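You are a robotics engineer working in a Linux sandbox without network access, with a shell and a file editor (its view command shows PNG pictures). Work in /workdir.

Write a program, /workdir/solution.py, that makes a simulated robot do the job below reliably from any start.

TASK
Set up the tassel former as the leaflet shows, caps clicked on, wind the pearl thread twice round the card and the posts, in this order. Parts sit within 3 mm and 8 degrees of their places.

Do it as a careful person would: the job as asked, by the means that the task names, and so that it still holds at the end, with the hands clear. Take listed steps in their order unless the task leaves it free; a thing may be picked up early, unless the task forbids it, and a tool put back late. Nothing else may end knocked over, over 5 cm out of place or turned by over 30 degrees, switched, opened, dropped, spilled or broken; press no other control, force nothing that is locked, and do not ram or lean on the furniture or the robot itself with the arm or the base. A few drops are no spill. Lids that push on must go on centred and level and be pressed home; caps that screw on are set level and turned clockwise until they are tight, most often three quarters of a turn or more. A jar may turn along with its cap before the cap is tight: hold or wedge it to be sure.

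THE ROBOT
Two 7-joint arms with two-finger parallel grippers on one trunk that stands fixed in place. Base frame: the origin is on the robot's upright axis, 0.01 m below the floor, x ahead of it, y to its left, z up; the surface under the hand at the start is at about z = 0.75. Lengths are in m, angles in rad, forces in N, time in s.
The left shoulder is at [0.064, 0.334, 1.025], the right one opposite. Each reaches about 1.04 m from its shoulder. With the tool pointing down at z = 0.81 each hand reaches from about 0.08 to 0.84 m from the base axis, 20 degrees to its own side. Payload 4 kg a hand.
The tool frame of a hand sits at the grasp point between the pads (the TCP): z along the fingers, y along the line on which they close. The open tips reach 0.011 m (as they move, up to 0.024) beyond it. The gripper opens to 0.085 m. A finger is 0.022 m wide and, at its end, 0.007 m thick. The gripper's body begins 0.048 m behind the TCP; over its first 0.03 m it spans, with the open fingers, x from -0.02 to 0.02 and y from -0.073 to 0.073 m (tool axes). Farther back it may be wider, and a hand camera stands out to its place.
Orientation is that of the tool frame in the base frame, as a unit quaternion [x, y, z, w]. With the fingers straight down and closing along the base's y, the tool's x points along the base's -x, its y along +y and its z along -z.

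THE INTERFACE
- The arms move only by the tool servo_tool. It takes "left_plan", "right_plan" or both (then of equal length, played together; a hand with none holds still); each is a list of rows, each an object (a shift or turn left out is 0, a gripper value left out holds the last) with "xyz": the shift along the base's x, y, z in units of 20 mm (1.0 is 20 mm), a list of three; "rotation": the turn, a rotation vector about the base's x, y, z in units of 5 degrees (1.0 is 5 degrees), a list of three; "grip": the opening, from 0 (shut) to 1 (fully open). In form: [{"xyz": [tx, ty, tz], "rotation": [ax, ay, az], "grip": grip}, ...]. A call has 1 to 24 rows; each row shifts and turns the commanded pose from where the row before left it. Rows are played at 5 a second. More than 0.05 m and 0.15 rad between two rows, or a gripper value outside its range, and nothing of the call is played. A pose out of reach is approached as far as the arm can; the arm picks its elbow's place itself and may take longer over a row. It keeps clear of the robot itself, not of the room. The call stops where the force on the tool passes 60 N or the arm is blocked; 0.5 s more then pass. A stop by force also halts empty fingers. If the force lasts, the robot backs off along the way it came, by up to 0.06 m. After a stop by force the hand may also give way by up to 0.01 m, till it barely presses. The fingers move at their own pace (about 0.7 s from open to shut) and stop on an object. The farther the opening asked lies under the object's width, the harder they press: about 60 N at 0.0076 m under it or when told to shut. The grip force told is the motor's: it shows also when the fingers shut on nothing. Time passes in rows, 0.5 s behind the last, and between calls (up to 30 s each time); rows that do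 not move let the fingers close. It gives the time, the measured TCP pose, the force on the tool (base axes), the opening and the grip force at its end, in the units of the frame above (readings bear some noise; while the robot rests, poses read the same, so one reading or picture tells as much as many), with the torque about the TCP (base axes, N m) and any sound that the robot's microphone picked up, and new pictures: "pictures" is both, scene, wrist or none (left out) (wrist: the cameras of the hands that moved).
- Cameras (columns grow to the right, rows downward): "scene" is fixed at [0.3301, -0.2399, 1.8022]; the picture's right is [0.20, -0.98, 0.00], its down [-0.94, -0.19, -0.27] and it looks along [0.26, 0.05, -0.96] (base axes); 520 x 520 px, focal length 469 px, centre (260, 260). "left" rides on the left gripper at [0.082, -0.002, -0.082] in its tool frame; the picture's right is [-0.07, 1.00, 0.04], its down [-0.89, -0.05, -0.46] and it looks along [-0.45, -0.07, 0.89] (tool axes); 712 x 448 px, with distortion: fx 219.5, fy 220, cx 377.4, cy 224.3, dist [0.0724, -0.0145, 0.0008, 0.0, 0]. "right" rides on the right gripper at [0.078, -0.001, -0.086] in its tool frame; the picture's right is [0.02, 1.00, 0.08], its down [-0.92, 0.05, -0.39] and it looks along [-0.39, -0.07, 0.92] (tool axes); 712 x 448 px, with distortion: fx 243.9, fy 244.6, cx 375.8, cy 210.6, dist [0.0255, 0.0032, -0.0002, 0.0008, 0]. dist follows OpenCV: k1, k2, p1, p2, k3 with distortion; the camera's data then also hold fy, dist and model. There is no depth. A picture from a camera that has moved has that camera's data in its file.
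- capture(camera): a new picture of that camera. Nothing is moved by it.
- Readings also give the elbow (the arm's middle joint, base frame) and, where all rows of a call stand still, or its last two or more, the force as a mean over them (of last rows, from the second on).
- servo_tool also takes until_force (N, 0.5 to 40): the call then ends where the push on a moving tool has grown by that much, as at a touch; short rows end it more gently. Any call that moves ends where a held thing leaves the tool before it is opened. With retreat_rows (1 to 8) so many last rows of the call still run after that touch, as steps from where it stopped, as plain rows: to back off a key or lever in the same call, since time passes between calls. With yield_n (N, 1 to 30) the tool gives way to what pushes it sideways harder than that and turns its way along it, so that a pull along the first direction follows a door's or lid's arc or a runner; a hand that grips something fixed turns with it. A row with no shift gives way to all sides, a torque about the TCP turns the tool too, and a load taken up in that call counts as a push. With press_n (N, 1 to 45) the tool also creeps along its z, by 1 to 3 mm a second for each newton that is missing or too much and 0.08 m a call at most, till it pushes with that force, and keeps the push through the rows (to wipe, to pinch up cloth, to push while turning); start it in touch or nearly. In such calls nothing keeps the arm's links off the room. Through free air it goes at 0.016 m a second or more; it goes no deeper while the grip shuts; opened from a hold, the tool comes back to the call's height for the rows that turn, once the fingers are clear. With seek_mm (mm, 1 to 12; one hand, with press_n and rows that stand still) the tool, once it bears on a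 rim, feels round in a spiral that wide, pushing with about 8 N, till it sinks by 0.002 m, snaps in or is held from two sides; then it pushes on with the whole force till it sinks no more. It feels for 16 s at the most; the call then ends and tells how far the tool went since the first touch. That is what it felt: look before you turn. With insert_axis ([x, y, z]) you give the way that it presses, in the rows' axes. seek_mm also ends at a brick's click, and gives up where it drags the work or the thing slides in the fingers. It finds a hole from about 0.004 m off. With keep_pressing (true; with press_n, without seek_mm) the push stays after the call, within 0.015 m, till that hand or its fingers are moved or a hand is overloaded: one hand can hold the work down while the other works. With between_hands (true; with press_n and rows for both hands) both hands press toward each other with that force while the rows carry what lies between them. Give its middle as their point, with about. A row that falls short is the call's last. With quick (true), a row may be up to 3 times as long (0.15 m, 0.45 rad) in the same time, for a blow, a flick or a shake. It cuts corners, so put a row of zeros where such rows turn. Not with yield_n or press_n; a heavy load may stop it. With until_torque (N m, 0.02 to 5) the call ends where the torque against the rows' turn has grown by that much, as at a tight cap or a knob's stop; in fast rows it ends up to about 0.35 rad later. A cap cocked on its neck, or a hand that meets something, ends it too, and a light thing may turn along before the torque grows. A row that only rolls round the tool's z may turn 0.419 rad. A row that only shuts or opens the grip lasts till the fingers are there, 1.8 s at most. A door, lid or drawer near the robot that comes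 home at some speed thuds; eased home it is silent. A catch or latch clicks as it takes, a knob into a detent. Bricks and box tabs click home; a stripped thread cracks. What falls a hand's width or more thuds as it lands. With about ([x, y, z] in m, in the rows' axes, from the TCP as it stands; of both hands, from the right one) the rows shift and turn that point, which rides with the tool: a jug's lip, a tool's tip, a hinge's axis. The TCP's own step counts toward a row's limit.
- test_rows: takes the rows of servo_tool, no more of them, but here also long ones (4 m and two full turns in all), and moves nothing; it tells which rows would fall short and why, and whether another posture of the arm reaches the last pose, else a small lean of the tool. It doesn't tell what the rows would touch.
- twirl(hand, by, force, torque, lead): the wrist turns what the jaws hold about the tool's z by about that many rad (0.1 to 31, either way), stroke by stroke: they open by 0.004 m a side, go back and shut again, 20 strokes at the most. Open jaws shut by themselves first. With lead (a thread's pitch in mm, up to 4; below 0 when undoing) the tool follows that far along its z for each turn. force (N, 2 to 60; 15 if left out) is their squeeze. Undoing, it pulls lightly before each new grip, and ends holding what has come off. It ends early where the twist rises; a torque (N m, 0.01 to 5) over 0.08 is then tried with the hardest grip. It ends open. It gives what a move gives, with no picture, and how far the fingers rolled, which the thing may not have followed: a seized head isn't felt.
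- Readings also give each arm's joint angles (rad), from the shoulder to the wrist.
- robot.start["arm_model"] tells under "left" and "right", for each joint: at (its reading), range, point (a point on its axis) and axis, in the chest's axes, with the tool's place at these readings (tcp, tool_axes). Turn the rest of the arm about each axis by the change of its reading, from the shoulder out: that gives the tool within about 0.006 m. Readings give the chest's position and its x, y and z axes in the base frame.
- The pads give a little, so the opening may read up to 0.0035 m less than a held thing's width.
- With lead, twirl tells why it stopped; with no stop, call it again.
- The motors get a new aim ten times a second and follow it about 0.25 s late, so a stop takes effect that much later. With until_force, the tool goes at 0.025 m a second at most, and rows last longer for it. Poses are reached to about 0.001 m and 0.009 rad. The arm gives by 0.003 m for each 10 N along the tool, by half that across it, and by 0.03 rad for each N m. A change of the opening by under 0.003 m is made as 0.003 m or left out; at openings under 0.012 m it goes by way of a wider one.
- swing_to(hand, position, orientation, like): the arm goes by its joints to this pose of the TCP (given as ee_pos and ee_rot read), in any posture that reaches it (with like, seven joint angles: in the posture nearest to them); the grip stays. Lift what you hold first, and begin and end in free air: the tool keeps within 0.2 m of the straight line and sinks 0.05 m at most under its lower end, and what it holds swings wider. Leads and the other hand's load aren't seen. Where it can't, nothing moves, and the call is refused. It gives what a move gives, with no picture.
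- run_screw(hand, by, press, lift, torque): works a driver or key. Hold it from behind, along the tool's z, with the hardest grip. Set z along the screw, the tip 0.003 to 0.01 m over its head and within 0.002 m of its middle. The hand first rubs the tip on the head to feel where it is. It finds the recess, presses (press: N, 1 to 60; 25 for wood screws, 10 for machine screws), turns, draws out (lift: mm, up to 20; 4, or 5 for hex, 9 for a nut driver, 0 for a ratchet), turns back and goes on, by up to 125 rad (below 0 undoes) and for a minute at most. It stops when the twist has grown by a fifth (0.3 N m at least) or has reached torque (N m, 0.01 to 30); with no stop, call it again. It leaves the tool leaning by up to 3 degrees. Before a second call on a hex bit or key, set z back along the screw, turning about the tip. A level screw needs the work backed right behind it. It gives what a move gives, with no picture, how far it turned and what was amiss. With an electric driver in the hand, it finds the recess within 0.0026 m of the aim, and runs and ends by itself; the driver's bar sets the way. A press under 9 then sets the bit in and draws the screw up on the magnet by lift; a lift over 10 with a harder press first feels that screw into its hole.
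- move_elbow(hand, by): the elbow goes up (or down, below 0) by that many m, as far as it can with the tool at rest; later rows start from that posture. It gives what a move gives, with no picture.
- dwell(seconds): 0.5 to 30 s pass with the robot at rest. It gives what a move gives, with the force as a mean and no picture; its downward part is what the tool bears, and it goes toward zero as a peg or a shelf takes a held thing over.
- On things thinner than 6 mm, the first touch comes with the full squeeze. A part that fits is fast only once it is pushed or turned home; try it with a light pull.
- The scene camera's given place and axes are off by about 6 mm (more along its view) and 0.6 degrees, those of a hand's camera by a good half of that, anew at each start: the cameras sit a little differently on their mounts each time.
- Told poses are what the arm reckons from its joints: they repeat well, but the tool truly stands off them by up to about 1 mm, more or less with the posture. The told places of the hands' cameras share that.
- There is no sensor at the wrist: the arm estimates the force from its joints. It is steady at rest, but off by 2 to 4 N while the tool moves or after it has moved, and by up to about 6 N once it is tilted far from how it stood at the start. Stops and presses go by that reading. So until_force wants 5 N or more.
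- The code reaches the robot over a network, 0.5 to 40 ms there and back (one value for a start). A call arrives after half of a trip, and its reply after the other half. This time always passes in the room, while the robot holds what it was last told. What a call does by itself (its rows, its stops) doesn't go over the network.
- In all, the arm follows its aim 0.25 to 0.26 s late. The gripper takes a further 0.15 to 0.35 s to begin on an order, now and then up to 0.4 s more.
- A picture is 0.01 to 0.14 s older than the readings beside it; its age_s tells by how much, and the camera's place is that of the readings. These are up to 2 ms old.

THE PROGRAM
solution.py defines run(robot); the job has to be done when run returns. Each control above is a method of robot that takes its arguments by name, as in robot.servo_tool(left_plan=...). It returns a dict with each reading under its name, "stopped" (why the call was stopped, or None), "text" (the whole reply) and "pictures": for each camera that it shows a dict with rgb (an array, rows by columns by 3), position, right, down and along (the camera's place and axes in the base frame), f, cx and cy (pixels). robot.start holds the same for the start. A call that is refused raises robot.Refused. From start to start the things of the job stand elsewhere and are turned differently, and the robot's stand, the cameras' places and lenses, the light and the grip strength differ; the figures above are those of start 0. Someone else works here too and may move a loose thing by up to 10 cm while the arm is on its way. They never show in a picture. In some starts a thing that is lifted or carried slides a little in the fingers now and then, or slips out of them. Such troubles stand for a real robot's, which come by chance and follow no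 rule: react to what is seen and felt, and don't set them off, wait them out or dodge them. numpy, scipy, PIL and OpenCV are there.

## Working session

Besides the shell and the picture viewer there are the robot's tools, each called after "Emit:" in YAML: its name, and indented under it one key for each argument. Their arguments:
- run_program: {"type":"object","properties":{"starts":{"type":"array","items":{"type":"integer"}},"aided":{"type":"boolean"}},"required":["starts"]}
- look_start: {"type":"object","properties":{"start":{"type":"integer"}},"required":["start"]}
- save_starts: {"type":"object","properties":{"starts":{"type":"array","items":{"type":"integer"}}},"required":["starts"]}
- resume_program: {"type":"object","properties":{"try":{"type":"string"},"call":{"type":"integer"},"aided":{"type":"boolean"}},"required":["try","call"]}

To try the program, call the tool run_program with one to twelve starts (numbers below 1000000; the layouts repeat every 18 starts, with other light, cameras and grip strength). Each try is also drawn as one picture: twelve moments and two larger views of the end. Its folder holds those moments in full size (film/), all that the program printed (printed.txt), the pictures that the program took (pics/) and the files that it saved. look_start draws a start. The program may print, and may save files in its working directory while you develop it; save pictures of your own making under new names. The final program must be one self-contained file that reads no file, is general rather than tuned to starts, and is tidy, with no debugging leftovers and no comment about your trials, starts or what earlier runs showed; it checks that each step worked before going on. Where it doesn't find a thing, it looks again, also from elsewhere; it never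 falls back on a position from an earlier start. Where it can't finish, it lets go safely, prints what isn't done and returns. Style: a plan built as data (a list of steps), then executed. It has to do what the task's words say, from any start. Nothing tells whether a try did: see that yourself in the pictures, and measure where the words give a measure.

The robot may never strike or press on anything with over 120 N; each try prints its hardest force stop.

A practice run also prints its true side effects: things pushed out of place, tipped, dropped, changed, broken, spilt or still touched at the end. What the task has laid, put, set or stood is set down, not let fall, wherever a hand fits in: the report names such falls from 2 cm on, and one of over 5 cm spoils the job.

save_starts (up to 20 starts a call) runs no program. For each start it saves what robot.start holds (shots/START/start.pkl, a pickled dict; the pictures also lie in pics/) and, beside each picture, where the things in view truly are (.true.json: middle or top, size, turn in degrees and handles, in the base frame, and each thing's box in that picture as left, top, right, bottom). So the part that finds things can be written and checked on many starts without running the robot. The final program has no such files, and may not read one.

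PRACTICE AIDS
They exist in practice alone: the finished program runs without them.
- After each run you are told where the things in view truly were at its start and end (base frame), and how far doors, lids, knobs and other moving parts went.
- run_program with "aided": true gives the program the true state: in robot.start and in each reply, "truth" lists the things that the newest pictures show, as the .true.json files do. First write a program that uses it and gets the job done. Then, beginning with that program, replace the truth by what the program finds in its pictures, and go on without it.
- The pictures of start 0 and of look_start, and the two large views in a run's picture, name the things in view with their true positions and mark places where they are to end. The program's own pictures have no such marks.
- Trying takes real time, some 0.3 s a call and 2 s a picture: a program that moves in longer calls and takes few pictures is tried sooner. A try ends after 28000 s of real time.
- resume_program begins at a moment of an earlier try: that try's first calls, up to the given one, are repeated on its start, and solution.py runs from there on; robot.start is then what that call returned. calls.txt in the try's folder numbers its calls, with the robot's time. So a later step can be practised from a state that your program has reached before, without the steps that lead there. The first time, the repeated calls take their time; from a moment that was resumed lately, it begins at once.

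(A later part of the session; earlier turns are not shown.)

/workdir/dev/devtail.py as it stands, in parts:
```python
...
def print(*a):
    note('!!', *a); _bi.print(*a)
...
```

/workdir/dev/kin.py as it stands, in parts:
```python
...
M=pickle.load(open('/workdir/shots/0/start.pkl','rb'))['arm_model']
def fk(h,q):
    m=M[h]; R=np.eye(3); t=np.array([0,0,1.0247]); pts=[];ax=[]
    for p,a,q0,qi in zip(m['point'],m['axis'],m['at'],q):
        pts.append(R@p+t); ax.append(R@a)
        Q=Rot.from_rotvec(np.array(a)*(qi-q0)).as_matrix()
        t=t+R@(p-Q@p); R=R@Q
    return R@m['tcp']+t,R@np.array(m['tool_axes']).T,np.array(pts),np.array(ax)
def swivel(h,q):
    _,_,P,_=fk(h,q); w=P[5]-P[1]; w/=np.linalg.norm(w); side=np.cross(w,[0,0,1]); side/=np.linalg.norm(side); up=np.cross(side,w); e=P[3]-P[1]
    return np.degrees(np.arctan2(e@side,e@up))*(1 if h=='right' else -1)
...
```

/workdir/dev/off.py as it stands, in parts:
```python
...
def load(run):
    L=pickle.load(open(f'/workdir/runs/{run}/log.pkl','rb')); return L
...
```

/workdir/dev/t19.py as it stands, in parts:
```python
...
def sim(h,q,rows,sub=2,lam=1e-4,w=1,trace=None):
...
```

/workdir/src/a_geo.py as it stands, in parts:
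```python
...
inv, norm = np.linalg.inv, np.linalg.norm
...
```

```bash
cd /workdir && cat src/c_bench.py; ls dev; cat dev/t19.py dev/flip.py dev/kin.py
```

```text
# ---------------------------------------------------------------- what is on the table

def spread(x, y, z, about_x, about_y, about_z):
    return np.array([x * MM, y * MM, z * MM, about_x * DEG, about_y * DEG, about_z * DEG])


# The ways in which each kind of part can lie, each with the turn after which it looks the same.
POSTURES = {
    "post": [(np.eye(4), 180), (turn(Y, 90), 360), (turn(X, 90), 360)],
    "collar": [(np.eye(4), 180), (turn(Y, 90), 180), (turn(X, 90), 180)],
    "card": [(np.eye(4), 180), (turn(Y, 90), 180)],
    "cap": [(np.eye(4), 1), (turn(Y, 90), 360), (turn(Y, 125), 360), (turn(Y, 155), 360), (turn(Y, 180), 1)],
    "bead": [(turn(Y, 90), 180)],
}
FOUND, SURE = 0.35, 0.6


class Part:
    def __init__(self, kind, shape, pose, merit=0):
        self.kind, self.shape, self.pose, self.merit = kind, shape, pose, merit
        self.seat, self.misses = None, 0

    @property
    def place(self):
        return self.pose[:3, 3]

    @property
    def boxes(self):
        return self.shape.placed(self.pose)


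class Bench:
    """The board, the stand and the parts, as far as they have been seen."""

    def __init__(self, board, stand, scale):
        self.board, self.stand, self.parts, self.leaflet = board, stand, [], []
        self.resize(scale)

    def resize(self, scale):
        self.scale, self.k, self.shapes = scale, scale * MM, make_shapes(scale)

    @classmethod
    def discover(cls, view):
        """A first idea of the board and the stand from one picture, or None."""
        view.expect("felt")
        middle = view.ground(view.camera.centre, WORK_HEIGHT)
        merit, board, scale = find_rectangle(view, middle, 0.35, (0.116, 0.236), span(30, 1.5),
                                             np.arange(0.87, 1.1, 0.02), 0.004)
        if merit < 0.65:
            return None
        view.expect("green")
        merit, stand, _ = find_rectangle(view, board[:3, 3] + 0.012 * Z, 0.12, (0.05, 0.07), span(88, 2),
                                         [scale], 0.002)
        return cls(board, frame(-0.012 * Z) @ stand, scale) if merit > 0.55 else None

    def calibrate(self, views, finger_views, known):
        """Learn the camera's mounting error and colours; unless they are known, also board and stand."""
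        camera, pad = views[0].camera, pad_shape()
        doubt = np.r_[spread(4, 4, 4, 0.4, 0.4, 0.4),
                      np.array([0.01, 0.01, 0.015, 0.03, 0.01, 0.01, 0.03, 0.04]) * (1e-3 if known else 1)]

        def state(x):
            return (nudged(camera.mount, x[:6]), nudged(self.board, [*x[6:9], 0, 0, x[9]]),
                    nudged(self.stand, [*x[10:12], x[8], 0, 0, x[12]]))

        def layout(x):
            mount, board, stand = state(x)
            size = np.diag([1 + x[13]] * 3 + [1])
            things = [(view, self.shapes[name], pose @ size) for view in views
                      for name, pose in (("board", board), ("stand", stand))]
            things += [(view, pad, view.tool @ np.diag([1, side, 1, 1]) @ frame([0, view.gap / 2, tip_reach(view.gap)]))
                       for view in with_fingers for side in (-1, 1)]
            return [(view, shape, inv(view.told @ mount) @ pose) for view, shape, pose in things]

        for with_fingers, reaches in (([], (20, 14, 10, 7)), ([], (7, 5, 3, 2)), (finger_views, (8, 5, 3, 2, 1.5))):
            for view in views:
                view.expect(None)
            x = settle(layout, doubt, reaches)
            camera.mount, self.board, self.stand = state(x)
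            self.resize(self.scale * (1 + x[13]))

        def tone_at(points):
            tones = [view.read(view.tone, carry(self.board, points * self.k)) for view in views]
            return np.median(np.concatenate([tone[seen] for tone, seen in tones]), 0)

        camera.white = tone_at(np.r_[lattice([-150, -180], span(250, 25), [-10]),
                                     lattice(span(100, 25), [-290, -265, 265], [-10])])
        camera.felt = (tone_at(lattice(span(100, 20), [-100, 110, 140, 170, 200], [0])) - camera.white)[1:]

    @property
    def table(self):
        return self.board[2, 3] - 10 * self.k

    def on_board(self, middle, half):
        return self.board @ frame(np.array(middle) * self.k), np.array(half) * self.k

    def holders(self):
        return self.shapes["board"].placed(self.board)[1:]

    def find_leaflet(self, views):
        shape = leaflet_shape()
        for view in views:
            view.expect(shape.colour)
        poses = np.array([self.board @ frame([x, y, -10 * self.k]) @ turn(Z, yaw) @ turn(Y, -55)
                          for x, y, yaw in lattice(np.arange(0.11, 0.26, 0.007), span(0.12, 0.01), span(8, 4))])
        doubt = spread(5, 5, 0.5, 0.2, 0.2, 2)
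        pose = climb(views, shape, poses, doubt)
        self.leaflet = shape.placed(refine(views, shape, pose, doubt))[:1]
        return support(views, shape, pose[None])[0]

    def solids(self, but=None):
        """Everything that stands on the table or on the board, as boxes."""
        parts = [box for part in self.parts if part is not but for box in part.boxes]
        return parts + self.holders() + self.shapes["stand"].placed(self.stand) + self.leaflet

    def obstacles(self, but=None):
        """The solids, and the part of the table right of the work, where other things lie."""
        return self.solids(but) + [self.on_board((0, -700, 70), (400, 270, 90))]

    def ground(self):
        return [self.on_board((0, 0, -30), (900, 1200, 20)), self.on_board((0, 0, -5), (120, 240, 5))]

    def put_stand(self, pose):
        """Take the stand, with what is mounted on it, to be at this pose."""
        for part in self.parts:
            if part.seat is not None:
                part.pose = pose @ inv(self.stand) @ part.pose
        self.stand = pose

    def free_spots(self, part):
        """Level places with room around them, on the board and in front of it."""
        spots = carry(self.board, np.r_[lattice([-175, -215], span(200, 40), [-10]),
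                                        lattice(span(60, 30), [140, 170], [0])] * self.k)
        spots = spots[spots[:, 1] < 0.08]
        if part.kind == "bead":
            middle = self.stand[:3, 3]
            spots = spots[np.argsort(-unit(spots - middle) @ (part.place - middle))[:8]]
        room = clearance(np.array([frame(spot) for spot in spots]), [(np.eye(4), 0.02 * Z)], self.obstacles(part))
        return spots[room >= min(0.07, room.max())]

    def floor(self, points):
        """The height of the table, the board, a holder or the stand under each point."""
        height = np.full(points.shape[:-1], self.table)
        for pose, half in self.ground()[1:] + self.holders() + self.shapes["stand"].placed(self.stand):
            over = (np.abs((points - pose[:3, 3]) @ pose[:3, :2]) < half[:2]).all(-1)
            height[over] = pose[2, 3] + half[2]
        return height

    def rested(self, shape, poses):
        """The poses lowered onto what is under them, and tipped where the shape would tip."""
        spots = carry(poses, shape.skin)
        arms = spots - poses[:, None, :3, 3]
        slopes = np.r_[[[0, 0]], [[s * np.cos(t), s * np.sin(t)] for s in (0.1, 0.2, 0.3, 0.42)
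                                  for t in np.arange(12) * np.pi / 6]]
        needed = (self.floor(spots) - arms[..., 2])[..., None] - arms[..., :2] @ slopes.T
        heights = needed.max(1)
        best = (heights + 0.002 * norm(slopes, axis=1)).argmin(1)
        out = poses.copy()
        tips = Rotation.from_rotvec(np.c_[slopes[best, 1], -slopes[best, 0], 0 * best]).as_matrix()
        out[:, :3, :3], out[:, 2, 3] = tips @ poses[:, :3, :3], heights[np.arange(len(best)), best]
        return out

    def prepare(self, views, kind, but=None):
        """Make the pictures ready for a search for this kind of part."""
        colour = self.shapes[kind].colour
        alike = [box for part in self.parts if part is not but and part.shape.colour == colour for box in part.boxes]
        if colour == "wood":
            alike += self.holders() + self.shapes["stand"].placed(self.stand)[1:]
            alike += [self.on_board((side * 116, 0, -5), (3.7, 240, 5)) for side in (-1, 1)]
            alike += [self.on_board((0, side * 236, -5), (120, 3.7, 5)) for side in (-1, 1)]
        for view in views:
            view.expect(colour, self.solids(but), alike)

    def spots(self, views, shape, posture, middle, reach):
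        """Places near middle where the pictures agree on the colour at the height of such a part."""
        cell = 0.003
        ticks = span(reach, cell)
        plane = lattice(ticks, ticks, [0]) + middle * [1, 1, 0]
        plane[:, 2] = np.minimum(self.floor(plane), self.board[2, 3] + 15 * self.k)
        size = np.ptp(carry(posture, shape.skin), axis=0)
        layers = []
        for level in (0.45, 0.8) if size[2] > 0.06 else (0.75,):
            readings = [view.read(view.match, plane + level * size[2] * Z) for view in views]
            count = sum(seen for _, seen in readings)
            layers.append((sum(match * seen for match, seen in readings) - 0.2) / (count + 0.5))
        plan = np.clip(np.min(layers, 0) + 0.3, 0, 1).reshape(len(ticks), -1) ** 2
        wide = ndimage.grey_opening(ndimage.grey_closing(plan, 4), int((min(size[:2]) + 0.03) / cell))
        plan = np.maximum(plan - ndimage.grey_dilation(wide, 7), 0)
        blobs = ndimage.gaussian_filter(plan, max(size[:2].mean() / 3, 0.006) / cell)
        peaks = np.flatnonzero((blobs == ndimage.maximum_filter(blobs, 9)) & (blobs > 0.008))
        return plane[peaks[np.argsort(-blobs.ravel()[peaks])]]

    def guesses(self, shape, place, posture, reach, step):
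        """Poses in which the shape could rest near this place, and how far off each may be."""
        lie, period = posture
        size, ticks = np.ptp(carry(lie, shape.skin), axis=0), span(reach, step)
        poses = np.array([frame(place + shift) @ turn(Z, yaw) @ lie for shift in lattice(ticks, ticks, [0])
                          for yaw in np.arange(0, period, 30 if size[:2].max() < 0.03 else 12)])
        if size[2] > 0.06:
            poses[:, 2, 3] = min(self.floor(place[None])[0], self.board[2, 3]) - shape.skin[:, 2].min()
            return poses, spread(2, 2, 0.7, 1.5, 1.5, 8)
        uneven = np.ptp(self.floor(carry(poses, shape.skin))) > 0
        tipping = (0.2 if uneven else 0.06) / size.max()
        return self.rested(shape, poses), spread(2, 2, 1, tipping, tipping, 6)

    def fit(self, views, shape, place, postures):
        """How well the pictures bear out the shape near this place, and its best pose."""
        results = []
        for posture in postures:
            poses, doubt = self.guesses(shape, place, posture, 0.007, 0.0035)
            pose = refine(views, shape, climb(views, shape, poses, doubt), doubt / 2)
            if posture[1] > 1:
                turned = nudged(pose, np.arange(0, posture[1], 15)[:, None] * spread(0, 0, 0, 0, 0, 1))
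                pose = refine(views, shape, climb(views, shape, turned, doubt / 3), doubt / 2)
            results.append((support(views, shape, pose[None])[0], pose))
        self.last = [round(r[0], 2) for r in results]  #DEV
        return max(results, key=lambda result: result[0] + 0.1 * (result[1][2, 2] > 0.9))

    def search(self, views, kind, middle, reach, postures):
        """The part of this kind near middle that is not known yet and shows best, or None."""
        self.prepare(views, kind)
        shape = self.shapes[kind]
        rough = []
        for posture in postures:
            for spot in self.spots(views, shape, posture[0], middle, reach)[:14]:
                poses = self.guesses(shape, spot, posture, 0.012 if kind == "collar" else 0.004, 0.004)[0]
                merit = support(views, shape, poses)
                rough.append((merit.max(), poses[merit.argmax(), :3, 3], posture))
        rough.sort(key=first, reverse=True)
        results = [self.fit(views, shape, place, [posture]) for merit, place, posture in rough[:3]
                   if merit > rough[0][0] - 0.2]
        merit, pose = max(results, key=first, default=(0, None))
        self.last = [round(r[0], 2) for r in results] + [round(r[0], 2) for r in rough]  #DEV
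        return Part(kind, shape, pose, merit) if merit > FOUND else None

    def strands(self, views):
        """How many strands of the thread are seen to pass in front of both posts, above the collars."""
        heights, counts = np.arange(41, 112, 0.5), {-1: [], 1: []}
        for view, side, y in itertools.product(views, counts, (21, 24, 27, 30, 33)):
            line = carry(self.stand, lattice([-15], side * y + span(1.5, 0.75), heights) * self.k)
            blue = view.read(view.rgb, line)[0][:, 2].reshape(-1, len(heights)).mean(0)
            ridges = ndimage.white_tophat(np.log(blue), 40)
            peaks = signal.find_peaks(ridges, height=max(0.3, 0.45 * ridges.max()), prominence=0.08)[0]
            counts[side].append(len(peaks))
        self.last = counts  #DEV
        return min(sorted(seen)[len(seen) * 2 // 3] for seen in counts.values())
build.py
devtail.py
e1.py
e2.py
e3.py
e4.py
e5.py
ed.py
flip.py
ims.py
kin.py
lib0.py
lib1.py
mock.py
mont.py
multi.py
off.py
rec.py
short.py
sum.py
t1.py
t10.py
t11.py
t12.py
t13.py
t14.py
t15.py
t16.py
t17.py
t18.py
t19.py
t2.py
t3.py
t4.py
t5.py
t6.py
t7.py
t8.py
t9.py
tags.py
tr.py
truth.py
w.py
z.py
zoom.py
import pickle,sys,glob,numpy as np
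from kin import *
np.set_printoptions(precision=2,suppress=True,linewidth=200)
def sim(h,q,rows,sub=2,lam=1e-4,w=1,trace=None):
    p,R,_,_=fk(h,q)
    for r in rows:
        for i in range(sub):
            p=p+np.array(r.get('xyz',[0,0,0]))*.02/sub; R=Rot.from_rotvec(np.radians(np.array(r.get('rotation',[0,0,0.]))*5/sub)).as_matrix()@R
            for _ in range(2):
                t,Q,P,A=fk(h,q); J=np.r_[np.cross(A,t-P).T,w*A.T]; e=np.r_[p-t,w*Rot.from_matrix(R@Q.T).as_rotvec()]
                q=q+J.T@np.linalg.solve(J@J.T+lam*np.eye(6),e)
        if trace is not None: trace.append(q)
    return q
if __name__=='__main__':
  for d in sorted(glob.glob('/workdir/runs/%s_start*'%sys.argv[1])):
    R=pickle.load(open(d+'/rec.pkl','rb'))
    q={h:np.array(R[0][2][h+'_joint angles']) for h in('left','right')}; clock=0
    for n,(name,kw,r) in enumerate(R):
        if name in('start','capture'): continue
        h=kw.get('hand') or ('left' if 'left_plan' in kw else 'right'); q1=np.array(r[h+'_joint angles'])
        if name=='servo_tool' and q[h][5]>0.3 and q[h][2]<0 and np.abs(q1-q[h]).max()>.2 and not r['stopped']:
            T=[];qs=sim(h,q[h],kw[h+'_plan'],trace=T); T=np.array(T); sw=np.array([swivel(h,x) for x in T])
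            if abs(swivel(h,qs)-swivel(h,q1))>7: print(d[-7:],n,h[0],len(T),'sw %.0f -> %.0f, sim %.0f'%(swivel(h,q[h]),swivel(h,q1),sw[-1]),'min',T.min(0),'max',T.max(0),'dq %.2f'%np.abs(np.diff(T,axis=0)).max())
        q[h]=q1
import sys,pickle,glob,numpy as np,kin
from scipy.spatial.transform import Rotation
np.set_printoptions(precision=2,suppress=True,linewidth=200)
for d in sorted(glob.glob('/workdir/runs/%s_start*'%sys.argv[1])):
    R=pickle.load(open(d+'/rec.pkl','rb'))
    for h in('right','left'):
        bad=[n for n,x in enumerate(R) if n>2 and x[0]!='capture' and (x[2][h+'_joint angles'][5]<0.2 or x[2][h+'_joint angles'][2]>-0.1)]
        for b in [b for b in bad if b-1 not in bad][:2]:
            print(d[-12:],h)
            ns=[n for n in range(b+1) if R[n][0]!='capture' and (h+'_plan' in R[n][1] or R[n][1].get('hand')==h)][-4:]
            for n in ns:
                name,kw,r=R[n]; q=np.array(r[h+'_joint angles']); e=Rotation.from_matrix(Rotation.from_quat(r[h+'_ee_rot']).as_matrix()*[1,-1,-1]).as_euler('ZXY',degrees=True)
                print('  ',n,name[:5],len(kw.get(h+'_plan',[])),round(kw.get('by',0),3),np.array(r[h+'_ee_pos']),e[[0,2]].round(),q,round(kin.swivel(h,q)),r[h+'_elbow'][2])
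import numpy as np,pickle
from scipy.spatial.transform import Rotation as Rot
from scipy.optimize import least_squares
from lib1 import att
M=pickle.load(open('/workdir/shots/0/start.pkl','rb'))['arm_model']
def fk(h,q):
    m=M[h]; R=np.eye(3); t=np.array([0,0,1.0247]); pts=[];ax=[]
    for p,a,q0,qi in zip(m['point'],m['axis'],m['at'],q):
        pts.append(R@p+t); ax.append(R@a)
        Q=Rot.from_rotvec(np.array(a)*(qi-q0)).as_matrix()
        t=t+R@(p-Q@p); R=R@Q
    return R@m['tcp']+t,R@np.array(m['tool_axes']).T,np.array(pts),np.array(ax)
def swivel(h,q):
    _,_,P,_=fk(h,q); w=P[5]-P[1]; w/=np.linalg.norm(w); side=np.cross(w,[0,0,1]); side/=np.linalg.norm(side); up=np.cross(side,w); e=P[3]-P[1]
    return np.degrees(np.arctan2(e@side,e@up))*(1 if h=='right' else -1)
def ik(h,p,R,sw,q0):
    def f(q):
        t,Q,_,_=fk(h,q); return np.r_[t-p,0.3*Rot.from_matrix(Q@R.T).as_rotvec(),0.002*(swivel(h,q)-sw)]
    r=least_squares(f,q0); return r.x,np.abs(r.fun).max()
def follow(h,q,p0,a0,p1,a1,n=30):
    for i in range(1,n+1):
        p=np.array(p0)+(np.array(p1)-p0)*i/n; R=att(*(np.array(a0)+(np.array(a1)-a0)*i/n))
        for _ in range(2):
            t,Q,P,A=fk(h,q); J=np.r_[np.cross(A,t-P).T,A.T]; e=np.r_[p-t,Rot.from_matrix(R@Q.T).as_rotvec()]
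            q=q+J.T@np.linalg.solve(J@J.T+1e-4*np.eye(6),e)
    return q
if __name__=='__main__':
    np.set_printoptions(precision=2,suppress=True,linewidth=200)
    for h,p,q0 in [('left',[0.5,0.25,1.0],[-0.6,1.0,-1.4,1.6,1,1.2,0]),('right',[0.5,-0.3,1.0],[-0.6,1.0,-1.4,1.6,1,1.2,0])]:
      for sw in (50,70):
        q,e=ik(h,p,att(0,20),sw,q0); print(h,sw,q,round(e,4),fk(h,q)[2][3])
    pp,pa=p,(0,20)
    for p,a in [([0.77,-0.23,0.86],(0,30)),([0.62,-0.25,0.8],(-20,30)),([0.7,-0.08,0.8],(20,30)),([0.47,-0.1,0.77],(-70,30)),([0.47,-0.1,0.77],(45,30)),([0.47,-0.1,0.77],(110,30)),([0.6,-0.4,0.83],(90,25)),([0.7,-0.08,0.96],(110,25)),([0.6,0.1,0.77],(30,30)),([0.5,-0.46,0.77],(0,30)),([0.45,-0.25,0.76],(0,65)),([0.45,-0.25,0.77],(0,-25)),([0.45,-0.25,0.77],(90,-25)),([0.45,-0.25,0.77],(90,65)),([0.5,-0.3,1.0],(0,20))]:
        q=follow(h,q,pp,pa,p,a); pp,pa=p,a
        print(p,a,q,round(swivel(h,q)),fk(h,q)[2][3],fk(h,q)[2][5])
```

```bash
cd /workdir && cat dev/mock.py dev/off.py dev/devtail.py dev/build.py dev/ed.py dev/sum.py
```

```text
# kinematics-only rehearsal on the true layouts
from off import *
import off,kin
from truth import things
G=vars(off)
class Mock:
    class Refused(Exception): pass
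    def __init__(s,start):
        s.start=pickle.load(open(f'/workdir/shots/{start}/start.pkl','rb')); s.q={h:np.array(s.start[h+'_joint angles']) for h in('left','right')}; s.gap=dict(left=.085,right=.085)
        s.n=s.elbows=0; s.low=9; s.rows=0; s.near=9; s.bad=[]
    def out(s,**k):
        s.n+=1; r=dict(stopped=None,pictures={},**k)
        for h,q in s.q.items():
            p,R,P,A=kin.fk(h,q); r.update({h+'_ee_pos':p,h+'_ee_rot':Rotation.from_matrix(R).as_quat(),h+'_elbow':P[3],h+'_joint angles':q,h+'_finger_gap':s.gap[h],h+'_ft_force':np.zeros(3)})
        return r
    def line(s,h):
        p,R,P,A=kin.fk(h,s.q[h]); return np.r_[np.linspace(P[3],P[5],8),np.linspace(P[5],p-.06*R[:,2],8)]
    def swing_to(s,hand,position,orientation,like):
        s.q[hand],e=kin.ik(hand,position,Rotation.from_quat(orientation).as_matrix(),55,like); return s.out()
    def move_elbow(s,hand,by):
        s.elbows+=1; q=s.q[hand]; p,R,P,A=kin.fk(hand,q); z=P[3,2]+by; sw=kin.swivel(hand,q)
        for i in range(60):
            _,_,P,A=kin.fk(hand,q)
            if abs(P[3,2]-z)<.002: break
            t,Q,P,A=kin.fk(hand,q); J=np.r_[np.cross(A,t-P).T,A.T]; N=np.linalg.svd(J)[2][-1]; dz=np.cross(A[:3],P[3]-P[:3])[:,2]@N[:3]
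            q=q+N*np.clip((z-P[3,2])/dz,-.08,.08); q=s.track(hand,q,p,R)
        s.q[hand]=q; return s.out()
    def track(s,h,q,p,R):
        for _ in range(2):
            t,Q,P,A=kin.fk(h,q); J=np.r_[np.cross(A,t-P).T,A.T]; e=np.r_[p-t,Rotation.from_matrix(R@Q.T).as_rotvec()]
            q=q+J.T@np.linalg.solve(J@J.T+1e-5*np.eye(6),e)
        s.low=min(s.low,P[3,2]); return q
    def servo_tool(s,left_plan=None,right_plan=None,until_force=None):
        h='left' if left_plan else 'right'; rows=left_plan or right_plan; q=s.q[h]; p,R,_,_=kin.fk(h,q); s.rows+=len(rows)
        if until_force==40: return s.out(heard='snap')
        for r in rows:
            if 'grip' in r:
                if 'xyz' in r or r['grip']*.085>s.gap[h]: s.gap[h]=r['grip']*.085
                elif r['grip']>0: s.gap[h]=r['grip']*.085+.004
                elif s.gap[h]<.017: s.gap[h]=.002
            if 'xyz' not in r: continue
            p=p+np.array(r['xyz'])*.02; R=Rotation.from_rotvec(np.radians(np.array(r['rotation'])*5)).as_matrix()@R
            assert norm(r['xyz'])<2.5 and norm(r['rotation'])*5*DEG<.15
            q=s.q[h]=s.track(h,q,p,R)
        s.near=min(s.near,norm(s.line('left')[:,None]-s.line('right'),axis=-1).min())
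        if (np.abs(q)>[3.05,2.19,3.05,2.53,3.05,2.04,3.05]).any() or q[5]<0.1 or q[3]<0.1: s.bad.append((s.n,h,q))
        return s.out()
def rehearse(s,change=None,verbose=False):
    d={'truth':things(s)+things((s+18)%36)}
    S=tpose(true(d,'stand')[0],True); tb=true(d,'board')[0]; B=tpose(tb); B[2,3]=S[2,3]; b=Bench(B,S,tb['size'][0]/.48)
    t=true(d,'leaf'); b.leaflet=leaflet_shape().placed((tpose(t[0],True)@frame([-0.0965,0,0]) if t else B@frame([0.16,0,-0.01]))@turn(Y,-55))[:1]; b.last=[]
    for k,n in (('post','grooved'),('collar','collar'),('card','lamin'),('cap','cap'),('bead','bead')):
        for t in true(d,n) or [dict(centre=[.85,.38,S[2,3]],yaw=0,tilt=90)]*(k=='bead'):
            same=[p for p in b.parts if p.kind==k]
            if any(norm(p.place[:2]-t['centre'][:2])<.02 for p in same) or len(same)>=2-(k in('card','bead')): continue
            b.parts.append(Part(k,b.shapes[k],b.rested(b.shapes[k],(tpose(t)@turn(Y,t['tilt']*(k in ROUND)))[None])[0] if k in('collar','cap','bead') else tpose(t)@frame(-Z*.0043*(k=='post'))))
    if change: change(b)
    G.update(support=lambda v,s,p:np.ones(len(p)),refine=lambda v,s,p,*a:p,climb=lambda v,s,p,*a,**k:p[0],note=(lambda *a:print(*a) if a[0] in(' plan','==','watch') else 0) if verbose else note)
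    nop=lambda *a,**k:None
    Bench.discover=classmethod(lambda c,v:b); Bench.calibrate=Bench.find_leaflet=Bench.prepare=Bench.search=Job.register=Job.measure_hold=nop
    allp=list(b.parts); Bench.fit=lambda self,v,sh,place,post:(1,(lambda p:self.rested(sh,p.pose[None])[0] if p.kind in ROUND else p.pose)(min(allp,key=lambda p:norm(p.place-place))))
    Bench.along_thread=lambda self,v,p:p; Bench.strands=lambda *a:2
    def look(a):
        if verbose==2: print('  look',a.name,carry(a.pose,a.eye)-b.stand[:3,3],a.angles(a.pose),a.read('joint angles'))
        return 1
    Arm.look=look
    m=Mock(s); t0=time.time(); run(m); print(s,'calls',m.n,'elbows',m.elbows,'rows',m.rows,'low elbow %.2f near %.2f'%(m.low,m.near),m.bad[:2],round(time.time()-t0),flush=True)
if __name__=='__main__':
    for s in sys.argv[1:]: rehearse(int(s),verbose=int(os.environ.get('V',0)))
# offline helpers
import sys,pickle,glob,time
SRC=sorted(glob.glob('/workdir/src/[a-z]_*.py'))
exec(compile(''.join(open(f).read() for f in SRC),'all','exec'))
np.set_printoptions(precision=2,suppress=True,linewidth=200)
def load(run):
    L=pickle.load(open(f'/workdir/runs/{run}/log.pkl','rb')); return L
def mkview(d,cams):
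    c=cams.get(d['cam']) or cams.setdefault(d['cam'],Camera(d))
    if d['cam']=='scene': v=View(c,d)
    else:
        T=frame(d['p'],d['R']); v=View(c,d,[(T@p,h) for p,h in gripper_boxes(d['gap'],carry(inv(T),d['position']))],T,d['gap'])
    v.d=d; return v
def true(d,name): return [t for t in d['truth'] if name in t['name'] and 'centre' in t]
def tpose(t,foot=False):
    p=np.array(t['centre'],float)
    if foot: p[2]=t['foot_top_z'][0]
    return frame(p)@turn(Z,wrap(t['yaw']-90,180))
def draw(v,items,centre=None,hw=None,N=320,mask=False,gamma=0.7):
    im=(255*(np.clip(v.rgb-BLACK,0,255)/255.)**gamma).astype(np.uint8)
    if mask: im[cv2.resize(v.depth,im.shape[1::-1],interpolation=0)<8,2]=160
    if centre is None: k=1;o=np.zeros(2)
    else:
        c=carry(inv(v.pose),centre); r=hw*v.camera.focal[0]/max(c[2],0.02); k=N/2/r; o=v.camera.project(c)[0]-r
        im=cv2.warpAffine(im,np.array([[k,0,-o[0]*k],[0,k,-o[1]*k]]),(N,N),flags=cv2.INTER_CUBIC)
    im=np.ascontiguousarray(im)
    for sh,T in items:
        px,n,l=outline(v,sh,(inv(v.pose)@T)[None])
        for (a,b),w in zip((px[0]-o)*k,l[0]):
            if w>0: cv2.line(im,tuple(((a*.8+b*.2)*16).astype(int)),tuple(((a*.2+b*.8)*16).astype(int)),(0,255,255),1,cv2.LINE_AA,4)
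    return im
def sheet(ims,c,out='/workdir/v/a.png'):
    ims=list(ims)+[ims[0]*0]*(-len(ims)%c)
    cv2.imwrite(out,np.vstack([np.hstack(ims[i:i+c]) for i in range(0,len(ims),c)])[...,::-1])
def label(im,s): cv2.putText(im,s,(2,12),0,0.42,(255,255,0)); return im
RUNS=['008_start%d'%i for i in (0,1,4,5,6,7,8,68)]
def setup(run):
    """cameras calibrated from the true places"""
    L=load(run);cams={}
    V=[mkview(d,cams) for d in L if d['tag']=='calib']; d=V[4].d
    tb=true(d,'board')[0]; s=tb['size'][0]/0.48; S=tpose(true(d,'stand')[0],True); B=tpose(tb); B[2,3]=S[2,3]
    sh=make_shapes(s); PAD=pad_shape()
    F=[mkview(x,cams) for x in [d for d in L if d['tag']=='calib'][:1]+[d for d in L if d['tag']=='fingers'][2:]]
    for v in V: v.expect(None)
    for FF,re in (([],(8,6,4,3,2)),(F,(6,4,3,2,1.5))):
        parts=lambda x:(nudged(cams['right'].mount,x[:6]),nudged(B,[x[6],x[7],x[8],0,0,x[9]]),nudged(S,[x[10],x[11],x[8],0,0,x[12]]))
        def layout(x):
            m,b,st=parts(x); k=np.diag([1+x[13]]*3+[1])
            return [(v,sh[n],inv(v.told@m)@T@k) for v in V for n,T in (('board',b),('stand',st))]+[(v,PAD,inv(v.told@m)@v.tool@np.diag([1,k,1,1])@frame([0,v.gap/2,tip_reach(v.gap)])) for v in FF for k in (1,-1)]
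        x=settle(layout,[.004]*3+[.007]*3+[.01,.01,.01,.03,.01,.01,.03,.02],re)
        cams['right'].mount,B,S=parts(x)
    info=(cams['right'].mount[:3,3]*1000,(S-tpose(true(d,'stand')[0],True))[:3,3]*1000,round(x[13]*100,2))
    return L,cams,s,sh,B,S,info
def bench_of(run):
    L=load(run);cams={}
    sv=mkview([d for d in L if d['tag']=='survey'][1],cams)
    b=Bench.discover(sv)
    V=[sv]+[mkview(d,cams) for d in L if d['tag']=='calib']
    F=[mkview(x,cams) for x in [d for d in L if d['tag']=='calib'][:1]+[d for d in L if d['tag']=='fingers'][2:]]
    b.calibrate(V,F,False); b.lf=b.find_leaflet(V[:6])
    return L,cams,b,V
def err(part,tr):
    key=dict(post='grooved',card='lamin').get(part.kind,part.kind)
    ts=[t for t in tr if key in t['name'] and 'centre' in t]
    if not ts: return 'no truth'
    t=min(ts,key=lambda t:norm(part.place-t['centre']))
    return f"{(part.place+(part.kind=="post")*.0043*part.pose[:3,2]-t["centre"])*1000} yaw {wrap(bearing(part.pose[:3,1])-t['yaw'],180):.1f} tilt {angle(part.pose[:3,2],Z):.0f}/{t['tilt']}"
import os
def rdir(run): return '/workdir/runs/%s_start%s'%tuple(run.split('_'))
_NAMES = dict(post='grooved post', collar='post collar', card='laminate former card', cap='red post cap', bead='teal end bead', reel='reel holder', stand='winding stand', board='maroon winding board')
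def pic(run,R,n,c): return sorted(glob.glob('%s/pics/*_%s.png'%(rdir(run),c)),key=lambda f:int(f.split('/')[-1].split('_')[0]))[sum(c in x[2]['pictures'] for x in R[:n])]
def reply(run,R,n):
    r=dict(R[n][2]); r['pictures']={c:dict(p,rgb=cv2.imread(pic(run,R,n,c))[...,::-1].copy()) for c,p in r['pictures'].items()}; return r
class Fake:
    class Refused(Exception): pass
    class End(BaseException): pass
    def __init__(s,run,stop=9999):
        s.run,s.n,s.stop=run,0,stop; s.R=pickle.load(open(rdir(run)+'/rec.pkl','rb')); s.start=reply(run,s.R,0)
    def __getattr__(s,name):
        def f(**kw):
            s.n+=1
            if s.n>s.stop or s.R[s.n][0]!=name: raise s.End((s.n,name))
            return reply(s.run,s.R,s.n)
        return f
def note(*a,**k): pass
show=stash=versus=note
def stashes(run,tag='',lo=0,hi=9999):
    fk=Fake(run); job=Job(fk)
    for s in pickle.load(open(rdir(run)+'/stash.pkl','rb')):
        if tag not in s['tag'] or not lo<=s['n']<=hi: continue
        b=job.bench=Bench(s['bench']['board'],s['bench']['stand'],s['bench']['scale']); vars(b).update(s['bench']); vars(job).update(s['job'])
        for d in s['parts']:
            p=Part(d['kind'],b.shapes[d['kind']],d['pose']); vars(p).update(d); b.parts.append(p)
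        for n in range(s['n']+1): job.right.reading.update({k:v for k,v in fk.R[n][2].items() if k!='pictures'})
        for a in job.arms:
            d=s['arms'][a.name]; vars(a.camera).update(d['cam']); a.hold,a.width=d['hold'],d['width']; a.part=None if d['part'] is None else b.parts[d['part']]
        V=[]
        for d in s['views']:
            v=View(getattr(job,d['name']).camera,reply(run,fk.R,d['n'])['pictures'][d['name']],d['robot_boxes'],d['tool'],d['gap']); v.told=d['told']; v.n=d['n']; V.append(v)
        yield s,job,V,None if s['part'] is None else b.parts[s['part']]
def vs(s,kind,pose):
    n,ts=s['truth'][_NAMES[kind]]; p=pose[:3,3]+(kind=='post')*0.0043*pose[:3,2]; t=min(ts,key=lambda t:norm(p-t['centre'])); c=np.array(t['centre'])
    if kind in('stand','reel'): c[2]=t['foot_top_z'][0]
    return np.r_[(p-c)*1000,wrap(bearing(pose[:3,1])-t['yaw'],180)*(kind not in('cap','bead','reel')),angle(pose[:3,2],Z),t['tilt']]


# ---- development only ----
import pickle as _pk, time as _time, traceback as _tb, builtins as _bi
_S = dict(n=0, truth={}, clock=0, f=None, rec=[], ims=[], t0=_time.time())
_NAMES = dict(post='grooved post', collar='post collar', card='laminate former card', cap='red post cap', bead='teal end bead', reel='reel holder', stand='winding stand', board='maroon winding board')
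def _fmt(a):
    if isinstance(a, (float, np.floating)): return '%.2f' % a if abs(a) < 2 else '%.1f' % a
    if isinstance(a, (list, tuple, np.ndarray)): return '[' + ' '.join(map(_fmt, a)) + ']'
    return str(a)
def note(*a):
    if _S['f'] is None: _S['f'] = open('log.txt', 'w')
    _S['f'].write('#%d ' % _S['n'] + ' '.join(map(_fmt, a)) + '\n'); _S['f'].flush()
def print(*a):
    note('!!', *a); _bi.print(*a)
def versus(kind, pose):
    ts = _S['truth'].get(_NAMES[kind])
    if not ts: return '-'
    n, ts = ts
    p = pose[:3, 3] + (kind == 'post') * 0.0043 * pose[:3, 2]
    t = min(ts, key=lambda t: norm(p - t['centre'])); c = np.array(t['centre'])
    if kind in ('stand', 'reel'): c[2] = t['foot_top_z'][0]
    return '<%.1f %.1f %.1f y%.0f t%.0f/%d%s>' % (*(p - c) * 1000, wrap(bearing(pose[:3, 1]) - t['yaw'], 180) * (kind not in ('cap', 'bead', 'reel')), angle(pose[:3, 2], Z), t['tilt'], '' if n == _S['n'] else ' old')
def show(tag, views, shape, pose, N=200, lift=0):
    for v in views:
        im = (255 * (np.clip(v.rgb - BLACK, 0, 255) / 255.) ** 0.7).astype(np.uint8)
        c = carry(inv(v.pose), pose[:3, 3] + lift * Z); r = max(0.03, 1.25 * np.abs(shape.skin).max()) * v.camera.focal[0] / max(c[2], 0.02); k = N / 2 / r; o = v.camera.project(c)[0] - r
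        im = cv2.warpAffine(im, np.array([[k, 0, -o[0] * k], [0, k, -o[1] * k]]), (N, N), flags=cv2.INTER_CUBIC)
        px, n, l = outline(v, shape, (inv(v.pose) @ pose)[None])
        for (a, b), w in zip((px[0] - o) * k, l[0]):
            if w > 0 and not lift: cv2.line(im, tuple(((a * .75 + b * .25) * 16).astype(int)), tuple(((a * .25 + b * .75) * 16).astype(int)), (0, 255, 255), 1, cv2.LINE_AA, 4)
        cv2.putText(im, '%d %s' % (_S['n'], tag), (2, 12), 0, 0.42, (255, 255, 0)); _S['ims'].append((_S['n'], tag, im))
class _Rec:
    def __init__(s, robot):
        s.r = robot; s.Refused = robot.Refused; s.start = s.keep('start', {}, robot.start)
    def keep(s, name, kw, r):
        r = dict(r); d = {}
        for t in r.get('truth') or []:
            if 'centre' in t and 'tilt' in t: d.setdefault(t['name'], []).append(t)
        if r.get('pictures'): _S['truth'].update({k: (_S['n'], v) for k, v in d.items()})
        q = dict(r); q['pictures'] = {c: {k: v for k, v in p.items() if k != 'rgb'} for c, p in (r.get('pictures') or {}).items()}
        _S['rec'].append((name, kw, q)); r.pop('truth', None); _S['clock'] = r.get('clock', _S['clock'])
        if r.get('heard') or (r.get('stopped') and 'until_force' not in kw): note('   heard/stop', r.get('heard'), str(r.get('stopped'))[:60])
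        return r
    def __getattr__(s, name):
        def f(**kw):
            _S['n'] += 1
            return s.keep(name, kw, getattr(s.r, name)(**kw))
        return f
_run, _init, _look = run, Job.__init__, Arm.look
def _init2(job, robot):
    _init(job, robot); _S['job'] = job; _S['stash'] = []
def _look2(arm):
    v = _look(arm); v.n, v.name = _S['n'], arm.name; return v
Job.__init__, Arm.look = _init2, _look2
def stash(tag, views=(), part=None, **more):
    job = _S['job']; b = job.bench
    if b is None: return
    ix = lambda p: b.parts.index(p) if p in b.parts else None
    _S['stash'].append(copy.deepcopy(dict(n=_S['n'], tag=tag, more=more, part=ix(part), truth=_S['truth'],
        bench={k: v for k, v in vars(b).items() if k not in ('shapes', 'parts')}, parts=[{k: v for k, v in vars(p).items() if k != 'shape'} for p in b.parts],
        job={k: v for k, v in vars(job).items() if k not in ('arms', 'left', 'right', 'bench')},
        views=[dict(n=v.n, name=v.name, told=v.told, robot_boxes=v.robot_boxes, tool=v.tool, gap=v.gap) for v in views],
        arms={a.name: dict(part=ix(a.part), hold=a.hold, width=a.width, cam={k: getattr(a.camera, k) for k in ('mount', 'white', 'felt')}) for a in job.arms})))
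def run(robot):
    try: _run(_Rec(robot))
    except Exception: print(_tb.format_exc()[-700:])
    finally:
        note('END clock', _S['clock'], 'cpu', _time.process_time(), 'wall', _time.time() - _S['t0'])
        _pk.dump(_S['rec'], open('rec.pkl', 'wb')); _pk.dump(_S['ims'], open('ims.pkl', 'wb')); _pk.dump(_S['stash'], open('stash.pkl', 'wb'))
import sys,glob
s=''.join(open(f).read() for f in sorted(glob.glob('/workdir/src/[a-z]_*.py')))
if 'final' in sys.argv: s=''.join(l for l in s.splitlines(True) if '#DEV' not in l)
else:
    s+=open('/workdir/dev/devtail.py').read()
    for f in sys.argv[1:]: s+=open(f).read()
compile(s,'solution','exec'); open('/workdir/solution.py','w').write(s)
def sub(f,*pairs):
    f='/workdir/src/'+f; s=open(f).read()
    for a,b in zip(pairs[::2],pairs[1::2]):
        assert s.count(a)==1,(s.count(a),a)
        s=s.replace(a,b)
    open(f,'w').write(s)
def between(f,a,b,new):
    f='/workdir/src/'+f; s=open(f).read(); assert s.count(a)==1,(s.count(a),a); i=s.index(a); j=s.index(b,i+1) if b else len(s)
    open(f,'w').write(s[:i]+new+s[j:])
# sum.py NNN : troubles and key figures of a batch
import sys,glob,re
for d in sorted(glob.glob('/workdir/runs/%s_start*'%sys.argv[1]),key=lambda d:int(d.split('start')[1])):
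    L=open(d+'/log.txt').read().splitlines(); print('---',d.split('/')[-1])
    for l in L:
        if ('!!' in l and 'is set up' not in l) or 'WOUND' in l or 'END' in l or ' hunt' in l or ('heard/stop' in l and 'snap' not in l) or ('survey' in l and 'None' in l): print(' ',re.sub(r'\{.*','',l)[:130])
```

```bash
cd /workdir/dev && ls ../runs | tr '\n' ' ' && cat > t20.py <<'EOF'
import pickle,sys,glob,numpy as np
from kin import *
from t19 import sim
D=[]
for d in sorted(glob.glob('/workdir/runs/01[012]_start*')):
    R=pickle.load(open(d+'/rec.pkl','rb'))
    q={h:np.array(R[0][2][h+'_joint angles']) for h in('left','right')}; clock=0
    for n,(name,kw,r) in enumerate(R):
        if name in('start','capture'): clock=r.get('clock',clock); continue
        h=kw.get('hand') or ('left' if 'left_plan' in kw else 'right'); q1=np.array(r[h+'_joint angles'])
        if name=='servo_tool' and q[h][5]>0.3 and q[h][2]<0 and not r['stopped'] and 'xyz' in kw[h+'_plan'][0]:
            D.append((d[-10:],n,h,q[h],kw[h+'_plan'],q1,r['text'][:0]))
        q[h]=q1
pickle.dump(D,open('/tmp/calls.pkl','wb')); print(len(D))
E=[]
for d,n,h,q0,rows,q1,_ in D:
    T=[q0];qs=sim(h,q0,rows,sub=1,trace=T); T=np.array(T)
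    E.append((swivel(h,q1)-swivel(h,qs),T))
pickle.dump(E,open('/tmp/sims.pkl','wb'))
e=np.array([x[0] for x in E]); print(np.percentile(np.abs(e),[50,70,80,90,95,99]))
print(M['right']['range'])
EOF
time python3 t20.py
```

```text
002_start14 004_start0 004_start4 005_start2 006_start2 007_start2 008_start0 008_start1 008_start4 008_start5 008_start6 008_start68 008_start7 008_start8 009_start0 009_start2 010_start0 010_start1 010_start3 010_start4 010_start6 010_start7 011_start2 011_start8 012_start0 012_start1 012_start14 012_start3 012_start4 012_start5 012_start6 012_start7 1785
[ 0.5   0.94  1.59  4.24  9.21 31.61]
[[-3.05433, 3.05433], [-2.19911, 2.19911], [-3.05433, 3.05433], [0.03491, 2.53073], [-3.05433, 3.05433], [-2.04204, 2.04204], [-3.05433, 3.05433]]
real	0m10.695s
user	0m10.778s
sys	0m0.088s
```

```bash
cd /workdir/dev && cat > t21.py <<'EOF'
import pickle,numpy as np
from kin import *
np.set_printoptions(precision=2,suppress=True,linewidth=200)
D=pickle.load(open('/tmp/calls.pkl','rb'));E=pickle.load(open('/tmp/sims.pkl','rb'))
def null(h,q):
    t,Q,P,A=fk(h,q); J=np.r_[np.cross(A,t-P).T,A.T]; N=np.linalg.svd(J)[2][-1]
    g=(swivel(h,q+1e-3*N)-swivel(h,q))/1e-3
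    return N*np.sign(g),abs(g)
F=[];y=[]
for (d,n,h,q0,rows,q1,_),(e,T) in zip(D,E):
    f=np.zeros(7*5)
    for a,b in zip(T,T[1:]):
        N,g=null(h,(a+b)/2); s=np.linalg.norm(b-a)
        f+=g*np.r_[N*(b-a),N,N*a,N*s,N*a*s]
    F.append(f);y.append(e)
F=np.array(F);y=np.array(y); pickle.dump((F,y),open('/tmp/F.pkl','wb'))
for name,cols in (('weights',range(7)),('pull',range(7,21)),('pull*s',range(21,35)),('w+pull',range(21)),('all',range(35))):
    A=F[:,list(cols)]; w=np.ones(len(y))
    for _ in range(20):
        x=np.linalg.lstsq(A*w[:,None],y*w,rcond=1e-4)[0]; r=y-A@x; w=1/np.sqrt(1+(r/2)**2)
    print(name,np.percentile(np.abs(r),[50,70,80,90,95,99]),x*100)
EOF
time python3 t21.py
```

```text
weights [ 0.36  0.64  0.96  3.82  9.5  31.92] [ -51.8   -50.41  -49.91 -244.32  -54.33  -53.75  -52.95]
pull [ 0.44  0.77  1.26  3.93  9.2  31.78] [ -2.35   1.    -4.68 102.16  -0.52   0.21  -0.33  -0.64  -0.66  -2.89  45.82   0.05  -0.28   0.01]
pull*s [ 0.46  0.78  1.19  3.67  8.88 30.85] [  34.59    7.06  -78.23 2191.02   -2.75    5.85   -1.26    7.26   -3.22  -54.02 -804.91    2.33   -3.88    0.71]
w+pull [ 0.36  0.63  0.93  3.8   9.49 31.8 ] [-46.74 -48.72 -46.35   0.63 -50.1  -51.26 -50.92  -1.03  -0.14  -1.1    2.31  -0.77   0.35  -0.44  -0.19  -0.26  -0.5   29.37   0.19  -0.09  -0.04]
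all [ 0.36  0.63  0.93  3.83  9.14 31.48] [-45.25 -46.02 -44.88   0.11 -48.51 -48.92 -48.84  -0.6   -1.04  -2.23   2.07  -2.16  -1.08  -0.82   0.97   0.28  -0.27  29.82   0.39   0.74   0.13   0.51  16.63   2.53  -1.26  15.47   9.98   6.03
 -10.31  -4.4  -11.21  -5.01  -2.02  -7.51  -0.24]
real	0m10.984s
user	0m11.229s
sys	0m0.080s
```

```bash
cd /workdir/dev && cat > t22.py <<'EOF'
import pickle,numpy as np
from kin import *
np.set_printoptions(precision=2,suppress=True,linewidth=200)
D=pickle.load(open('/tmp/calls.pkl','rb'));E=pickle.load(open('/tmp/sims.pkl','rb'));F,y=pickle.load(open('/tmp/F.pkl','rb'))
y=y+0.5*F[:,:7].sum(1)
X=[];names=['min%d'%i for i in range(1,8)]+['max%d'%i for i in range(1,8)]+['dq','smin','swmin','swmax','n','elbx','elby','elbz','elbzmin']+['d%d'%i for i in range(1,8)]
for (d,n,h,q0,rows,q1,_),(e,T) in zip(D,E):
    sm=[];el=[]
    for q in T:
        t,Q,P,A=fk(h,q); sm.append(np.linalg.svd(np.r_[np.cross(A,t-P).T,A.T])[1][-1]); el.append(P[3])
    sw=[swivel(h,q) for q in T]; el=np.array(el)
    X.append(np.r_[T.min(0),T.max(0),np.abs(np.diff(T,axis=0)).max(),min(sm),min(sw),max(sw),len(T),el[:,0].min(),np.abs(el[:,1]).min(),el[:,2].max(),el[:,2].min(),T[-1]-T[0]])
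X=np.array(X); bad=np.abs(y)>2.5; print(bad.sum(),len(y))
left=np.ones(len(y),bool)
for it in range(6):
    best=(0,)
    for j in range(X.shape[1]):
        for s in (1,-1):
            o=np.argsort(s*X[left,j]); b=bad[left][o]; sc=np.cumsum(np.where(b,1,-0.6)); k=sc.argmax()
            if sc[k]>best[0]: best=(sc[k],j,s,X[left,j][o][k],b[:k+1].sum(),k+1)
    if best[0]==0: break
    _,j,s,t,nb,n=best; m=left&(s*X[:,j]<=s*t); print(names[j],'<' if s>0 else '>',round(t,3),nb,n,np.percentile(y[m],[0,10,50,90,100])); left&=~m
pickle.dump((X,y,names),open('/tmp/X.pkl','wb'))
print(bad[left].sum())
for i in np.argsort(-np.abs(y))[:30]:
    print(D[i][0],D[i][1],D[i][2][0],'%.0f'%y[i],'sw%.0f'%swivel(D[i][2],D[i][3]),D[i][3],E[i][1][-1],len(D[i][4]))
EOF
time python3 t22.py
```

```text
217 1785
dq > 0.198 200 342 [-87.18 -19.79  -0.7    3.73  84.02]
max6 > 1.832 8 8 [-11.97 -10.57  -9.27  -7.02  -4.66]
min4 < 0.288 1 1 [5.24 5.24 5.24 5.24 5.24]
min6 > 1.8 1 1 [-5.18 -5.18 -5.18 -5.18 -5.18]
max5 > 3.477 1 1 [-100.55 -100.55 -100.55 -100.55 -100.55]
d4 > 1.257 1 1 [2.62 2.62 2.62 2.62 2.62]
5
010_start0 45 l -101 sw74 [-1.03  0.94 -1.92  2.04  1.21  1.39 -1.16] [-0.11  1.67 -1.16  2.07  3.48  1.09 -1.86] 20
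012_start3 239 r -87 sw88 [-0.66  1.35 -1.65  1.22  0.94  1.49  1.  ] [ 0.33  0.95 -0.99  2.    1.75  1.38 -2.42] 21
010_start1 84 r 84 sw62 [-1.5   1.1  -1.34  2.    0.01  0.35  1.36] [ 1.19  0.82  1.32  1.87 -1.01  0.68  0.27] 15
012_start0 212 r -83 sw82 [-0.62  1.23 -1.59  1.21  0.89  1.47  0.99] [ 0.18  0.83 -0.88  2.06  1.68  1.28 -2.47] 22
010_start7 51 r -78 sw90 [-0.21  1.37 -1.59  0.32  0.99  1.77  1.53] [-0.26  1.46 -1.3   2.36  2.74  1.6  -1.9 ] 19
12_start14 160 r -75 sw81 [-0.46  1.25 -1.55  1.04  0.94  1.46  0.96] [ 0.01  0.87 -0.97  2.17  1.96  1.17 -2.33] 18
012_start1 83 r -73 sw95 [-0.97  1.56 -1.69  1.7   1.24  0.96  0.45] [ 0.33  1.   -1.19  2.1   1.73  1.21 -2.1 ] 22
012_start6 150 r -59 sw74 [-1.11  1.27 -1.47  1.94  1.2   0.5   0.16] [ 0.32  0.87 -0.59  2.07  2.08  0.93 -2.47] 16
010_start7 277 r -44 sw74 [-0.14  1.19 -1.42  0.87  0.94  1.51  0.91] [-3.24  4.96 -3.32  3.08  0.05  3.86  0.12] 17
010_start4 114 l -44 sw123 [-0.35  2.12 -1.83  2.3   3.04  1.37 -0.95] [-0.47  1.54 -2.58  2.05  1.48  2.44 -1.46] 14
010_start6 132 r 39 sw64 [-1.55  1.03 -1.44  1.86  0.64  0.67  0.66] [ 0.92  0.74 -0.19  2.3  -1.44 -0.83  0.19] 21
012_start3 18 r -36 sw96 [-1.07  1.38 -1.83  1.46  1.05  1.4   0.68] [-0.83  0.78 -1.49  2.15  1.57  0.96 -1.48] 14
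010_start4 92 l -35 sw117 [-0.38  2.04 -1.74  2.3   3.07  1.36 -1.06] [-0.57  1.48 -2.48  2.05  1.45  2.29 -1.43] 14
012_start6 18 r -35 sw98 [-1.04  1.4  -1.83  1.32  1.07  1.47  0.78] [-0.85  0.89 -1.49  2.06  1.59  1.   -1.36] 14
011_start8 18 r -35 sw97 [-1.08  1.38 -1.83  1.37  1.04  1.46  0.77] [-0.89  0.82 -1.5   2.12  1.56  0.95 -1.38] 14
012_start3 281 r -34 sw98 [-1.06  1.4  -1.84  1.5   1.09  1.4   0.63] [-0.78  0.85 -1.53  2.17  1.61  1.05 -1.54] 14
011_start2 18 r -33 sw96 [-1.14  1.37 -1.83  1.51  1.02  1.4   0.7 ] [-0.9   0.73 -1.49  2.19  1.54  0.88 -1.46] 14
012_start6 403 r -32 sw93 [-0.79  1.58 -1.61  1.48  1.15  1.06  0.74] [-0.44  1.   -1.25  1.7   1.45  1.08 -1.3 ] 16
012_start4 18 r -32 sw92 [-0.85  1.34 -1.72  1.19  1.03  1.38  0.76] [-0.57  0.82 -1.26  1.85  1.5   0.92 -1.34] 14
012_start5 18 r -32 sw96 [-1.1   1.38 -1.8   1.28  1.02  1.48  0.88] [-0.95  0.82 -1.44  2.06  1.54  0.87 -1.26] 14
010_start4 48 l -32 sw115 [-0.38  2.   -1.72  2.3   3.06  1.36 -1.1 ] [-0.6   1.46 -2.45  2.05  1.45  2.25 -1.41] 14
012_start4 130 r -32 sw95 [-0.62  1.61 -1.65  1.26  1.01  1.31  1.13] [-0.11  0.91 -1.    1.6   1.6   0.74 -1.28] 21
012_start7 18 r -31 sw90 [-0.95  1.32 -1.73  1.42  1.02  1.31  0.64] [-0.58  0.72 -1.27  2.    1.5   0.88 -1.49] 14
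012_start1 18 r -31 sw95 [-1.18  1.36 -1.81  1.46  0.99  1.43  0.79] [-1.01  0.7  -1.47  2.2   1.52  0.79 -1.36] 14
011_start8 119 r -31 sw96 [-1.07  1.36 -1.81  1.32  1.02  1.47  0.8 ] [-0.91  0.77 -1.47  2.09  1.52  0.89 -1.33] 14
12_start14 18 r -31 sw98 [-1.17  1.4  -1.83  1.33  1.02  1.51  0.88] [-1.05  0.85 -1.52  2.13  1.55  0.89 -1.25] 14
012_start7 349 r -29 sw68 [-0.14  1.15 -1.31  0.84  1.1   1.62 -0.29] [-0.01  0.92 -1.04  2.04  1.7   1.05 -2.04] 14
011_start8 293 r -28 sw73 [-1.16  1.26 -1.44  2.    1.41  0.8  -0.15] [ 0.17  0.87 -0.99  2.05  1.53  1.16 -2.36] 22
010_start4 70 l -28 sw112 [-0.39  1.97 -1.68  2.3   3.06  1.35 -1.15] [-0.64  1.42 -2.39  2.05  1.44  2.17 -1.39] 14
010_start7 297 l 27 sw60 [-1.1   0.78 -1.8   2.04  1.1   1.18 -1.05] [-0.58  1.79 -1.23  2.17  3.52  0.78 -1.67] 17
real	0m8.926s
user	0m9.047s
sys	0m0.076s
```

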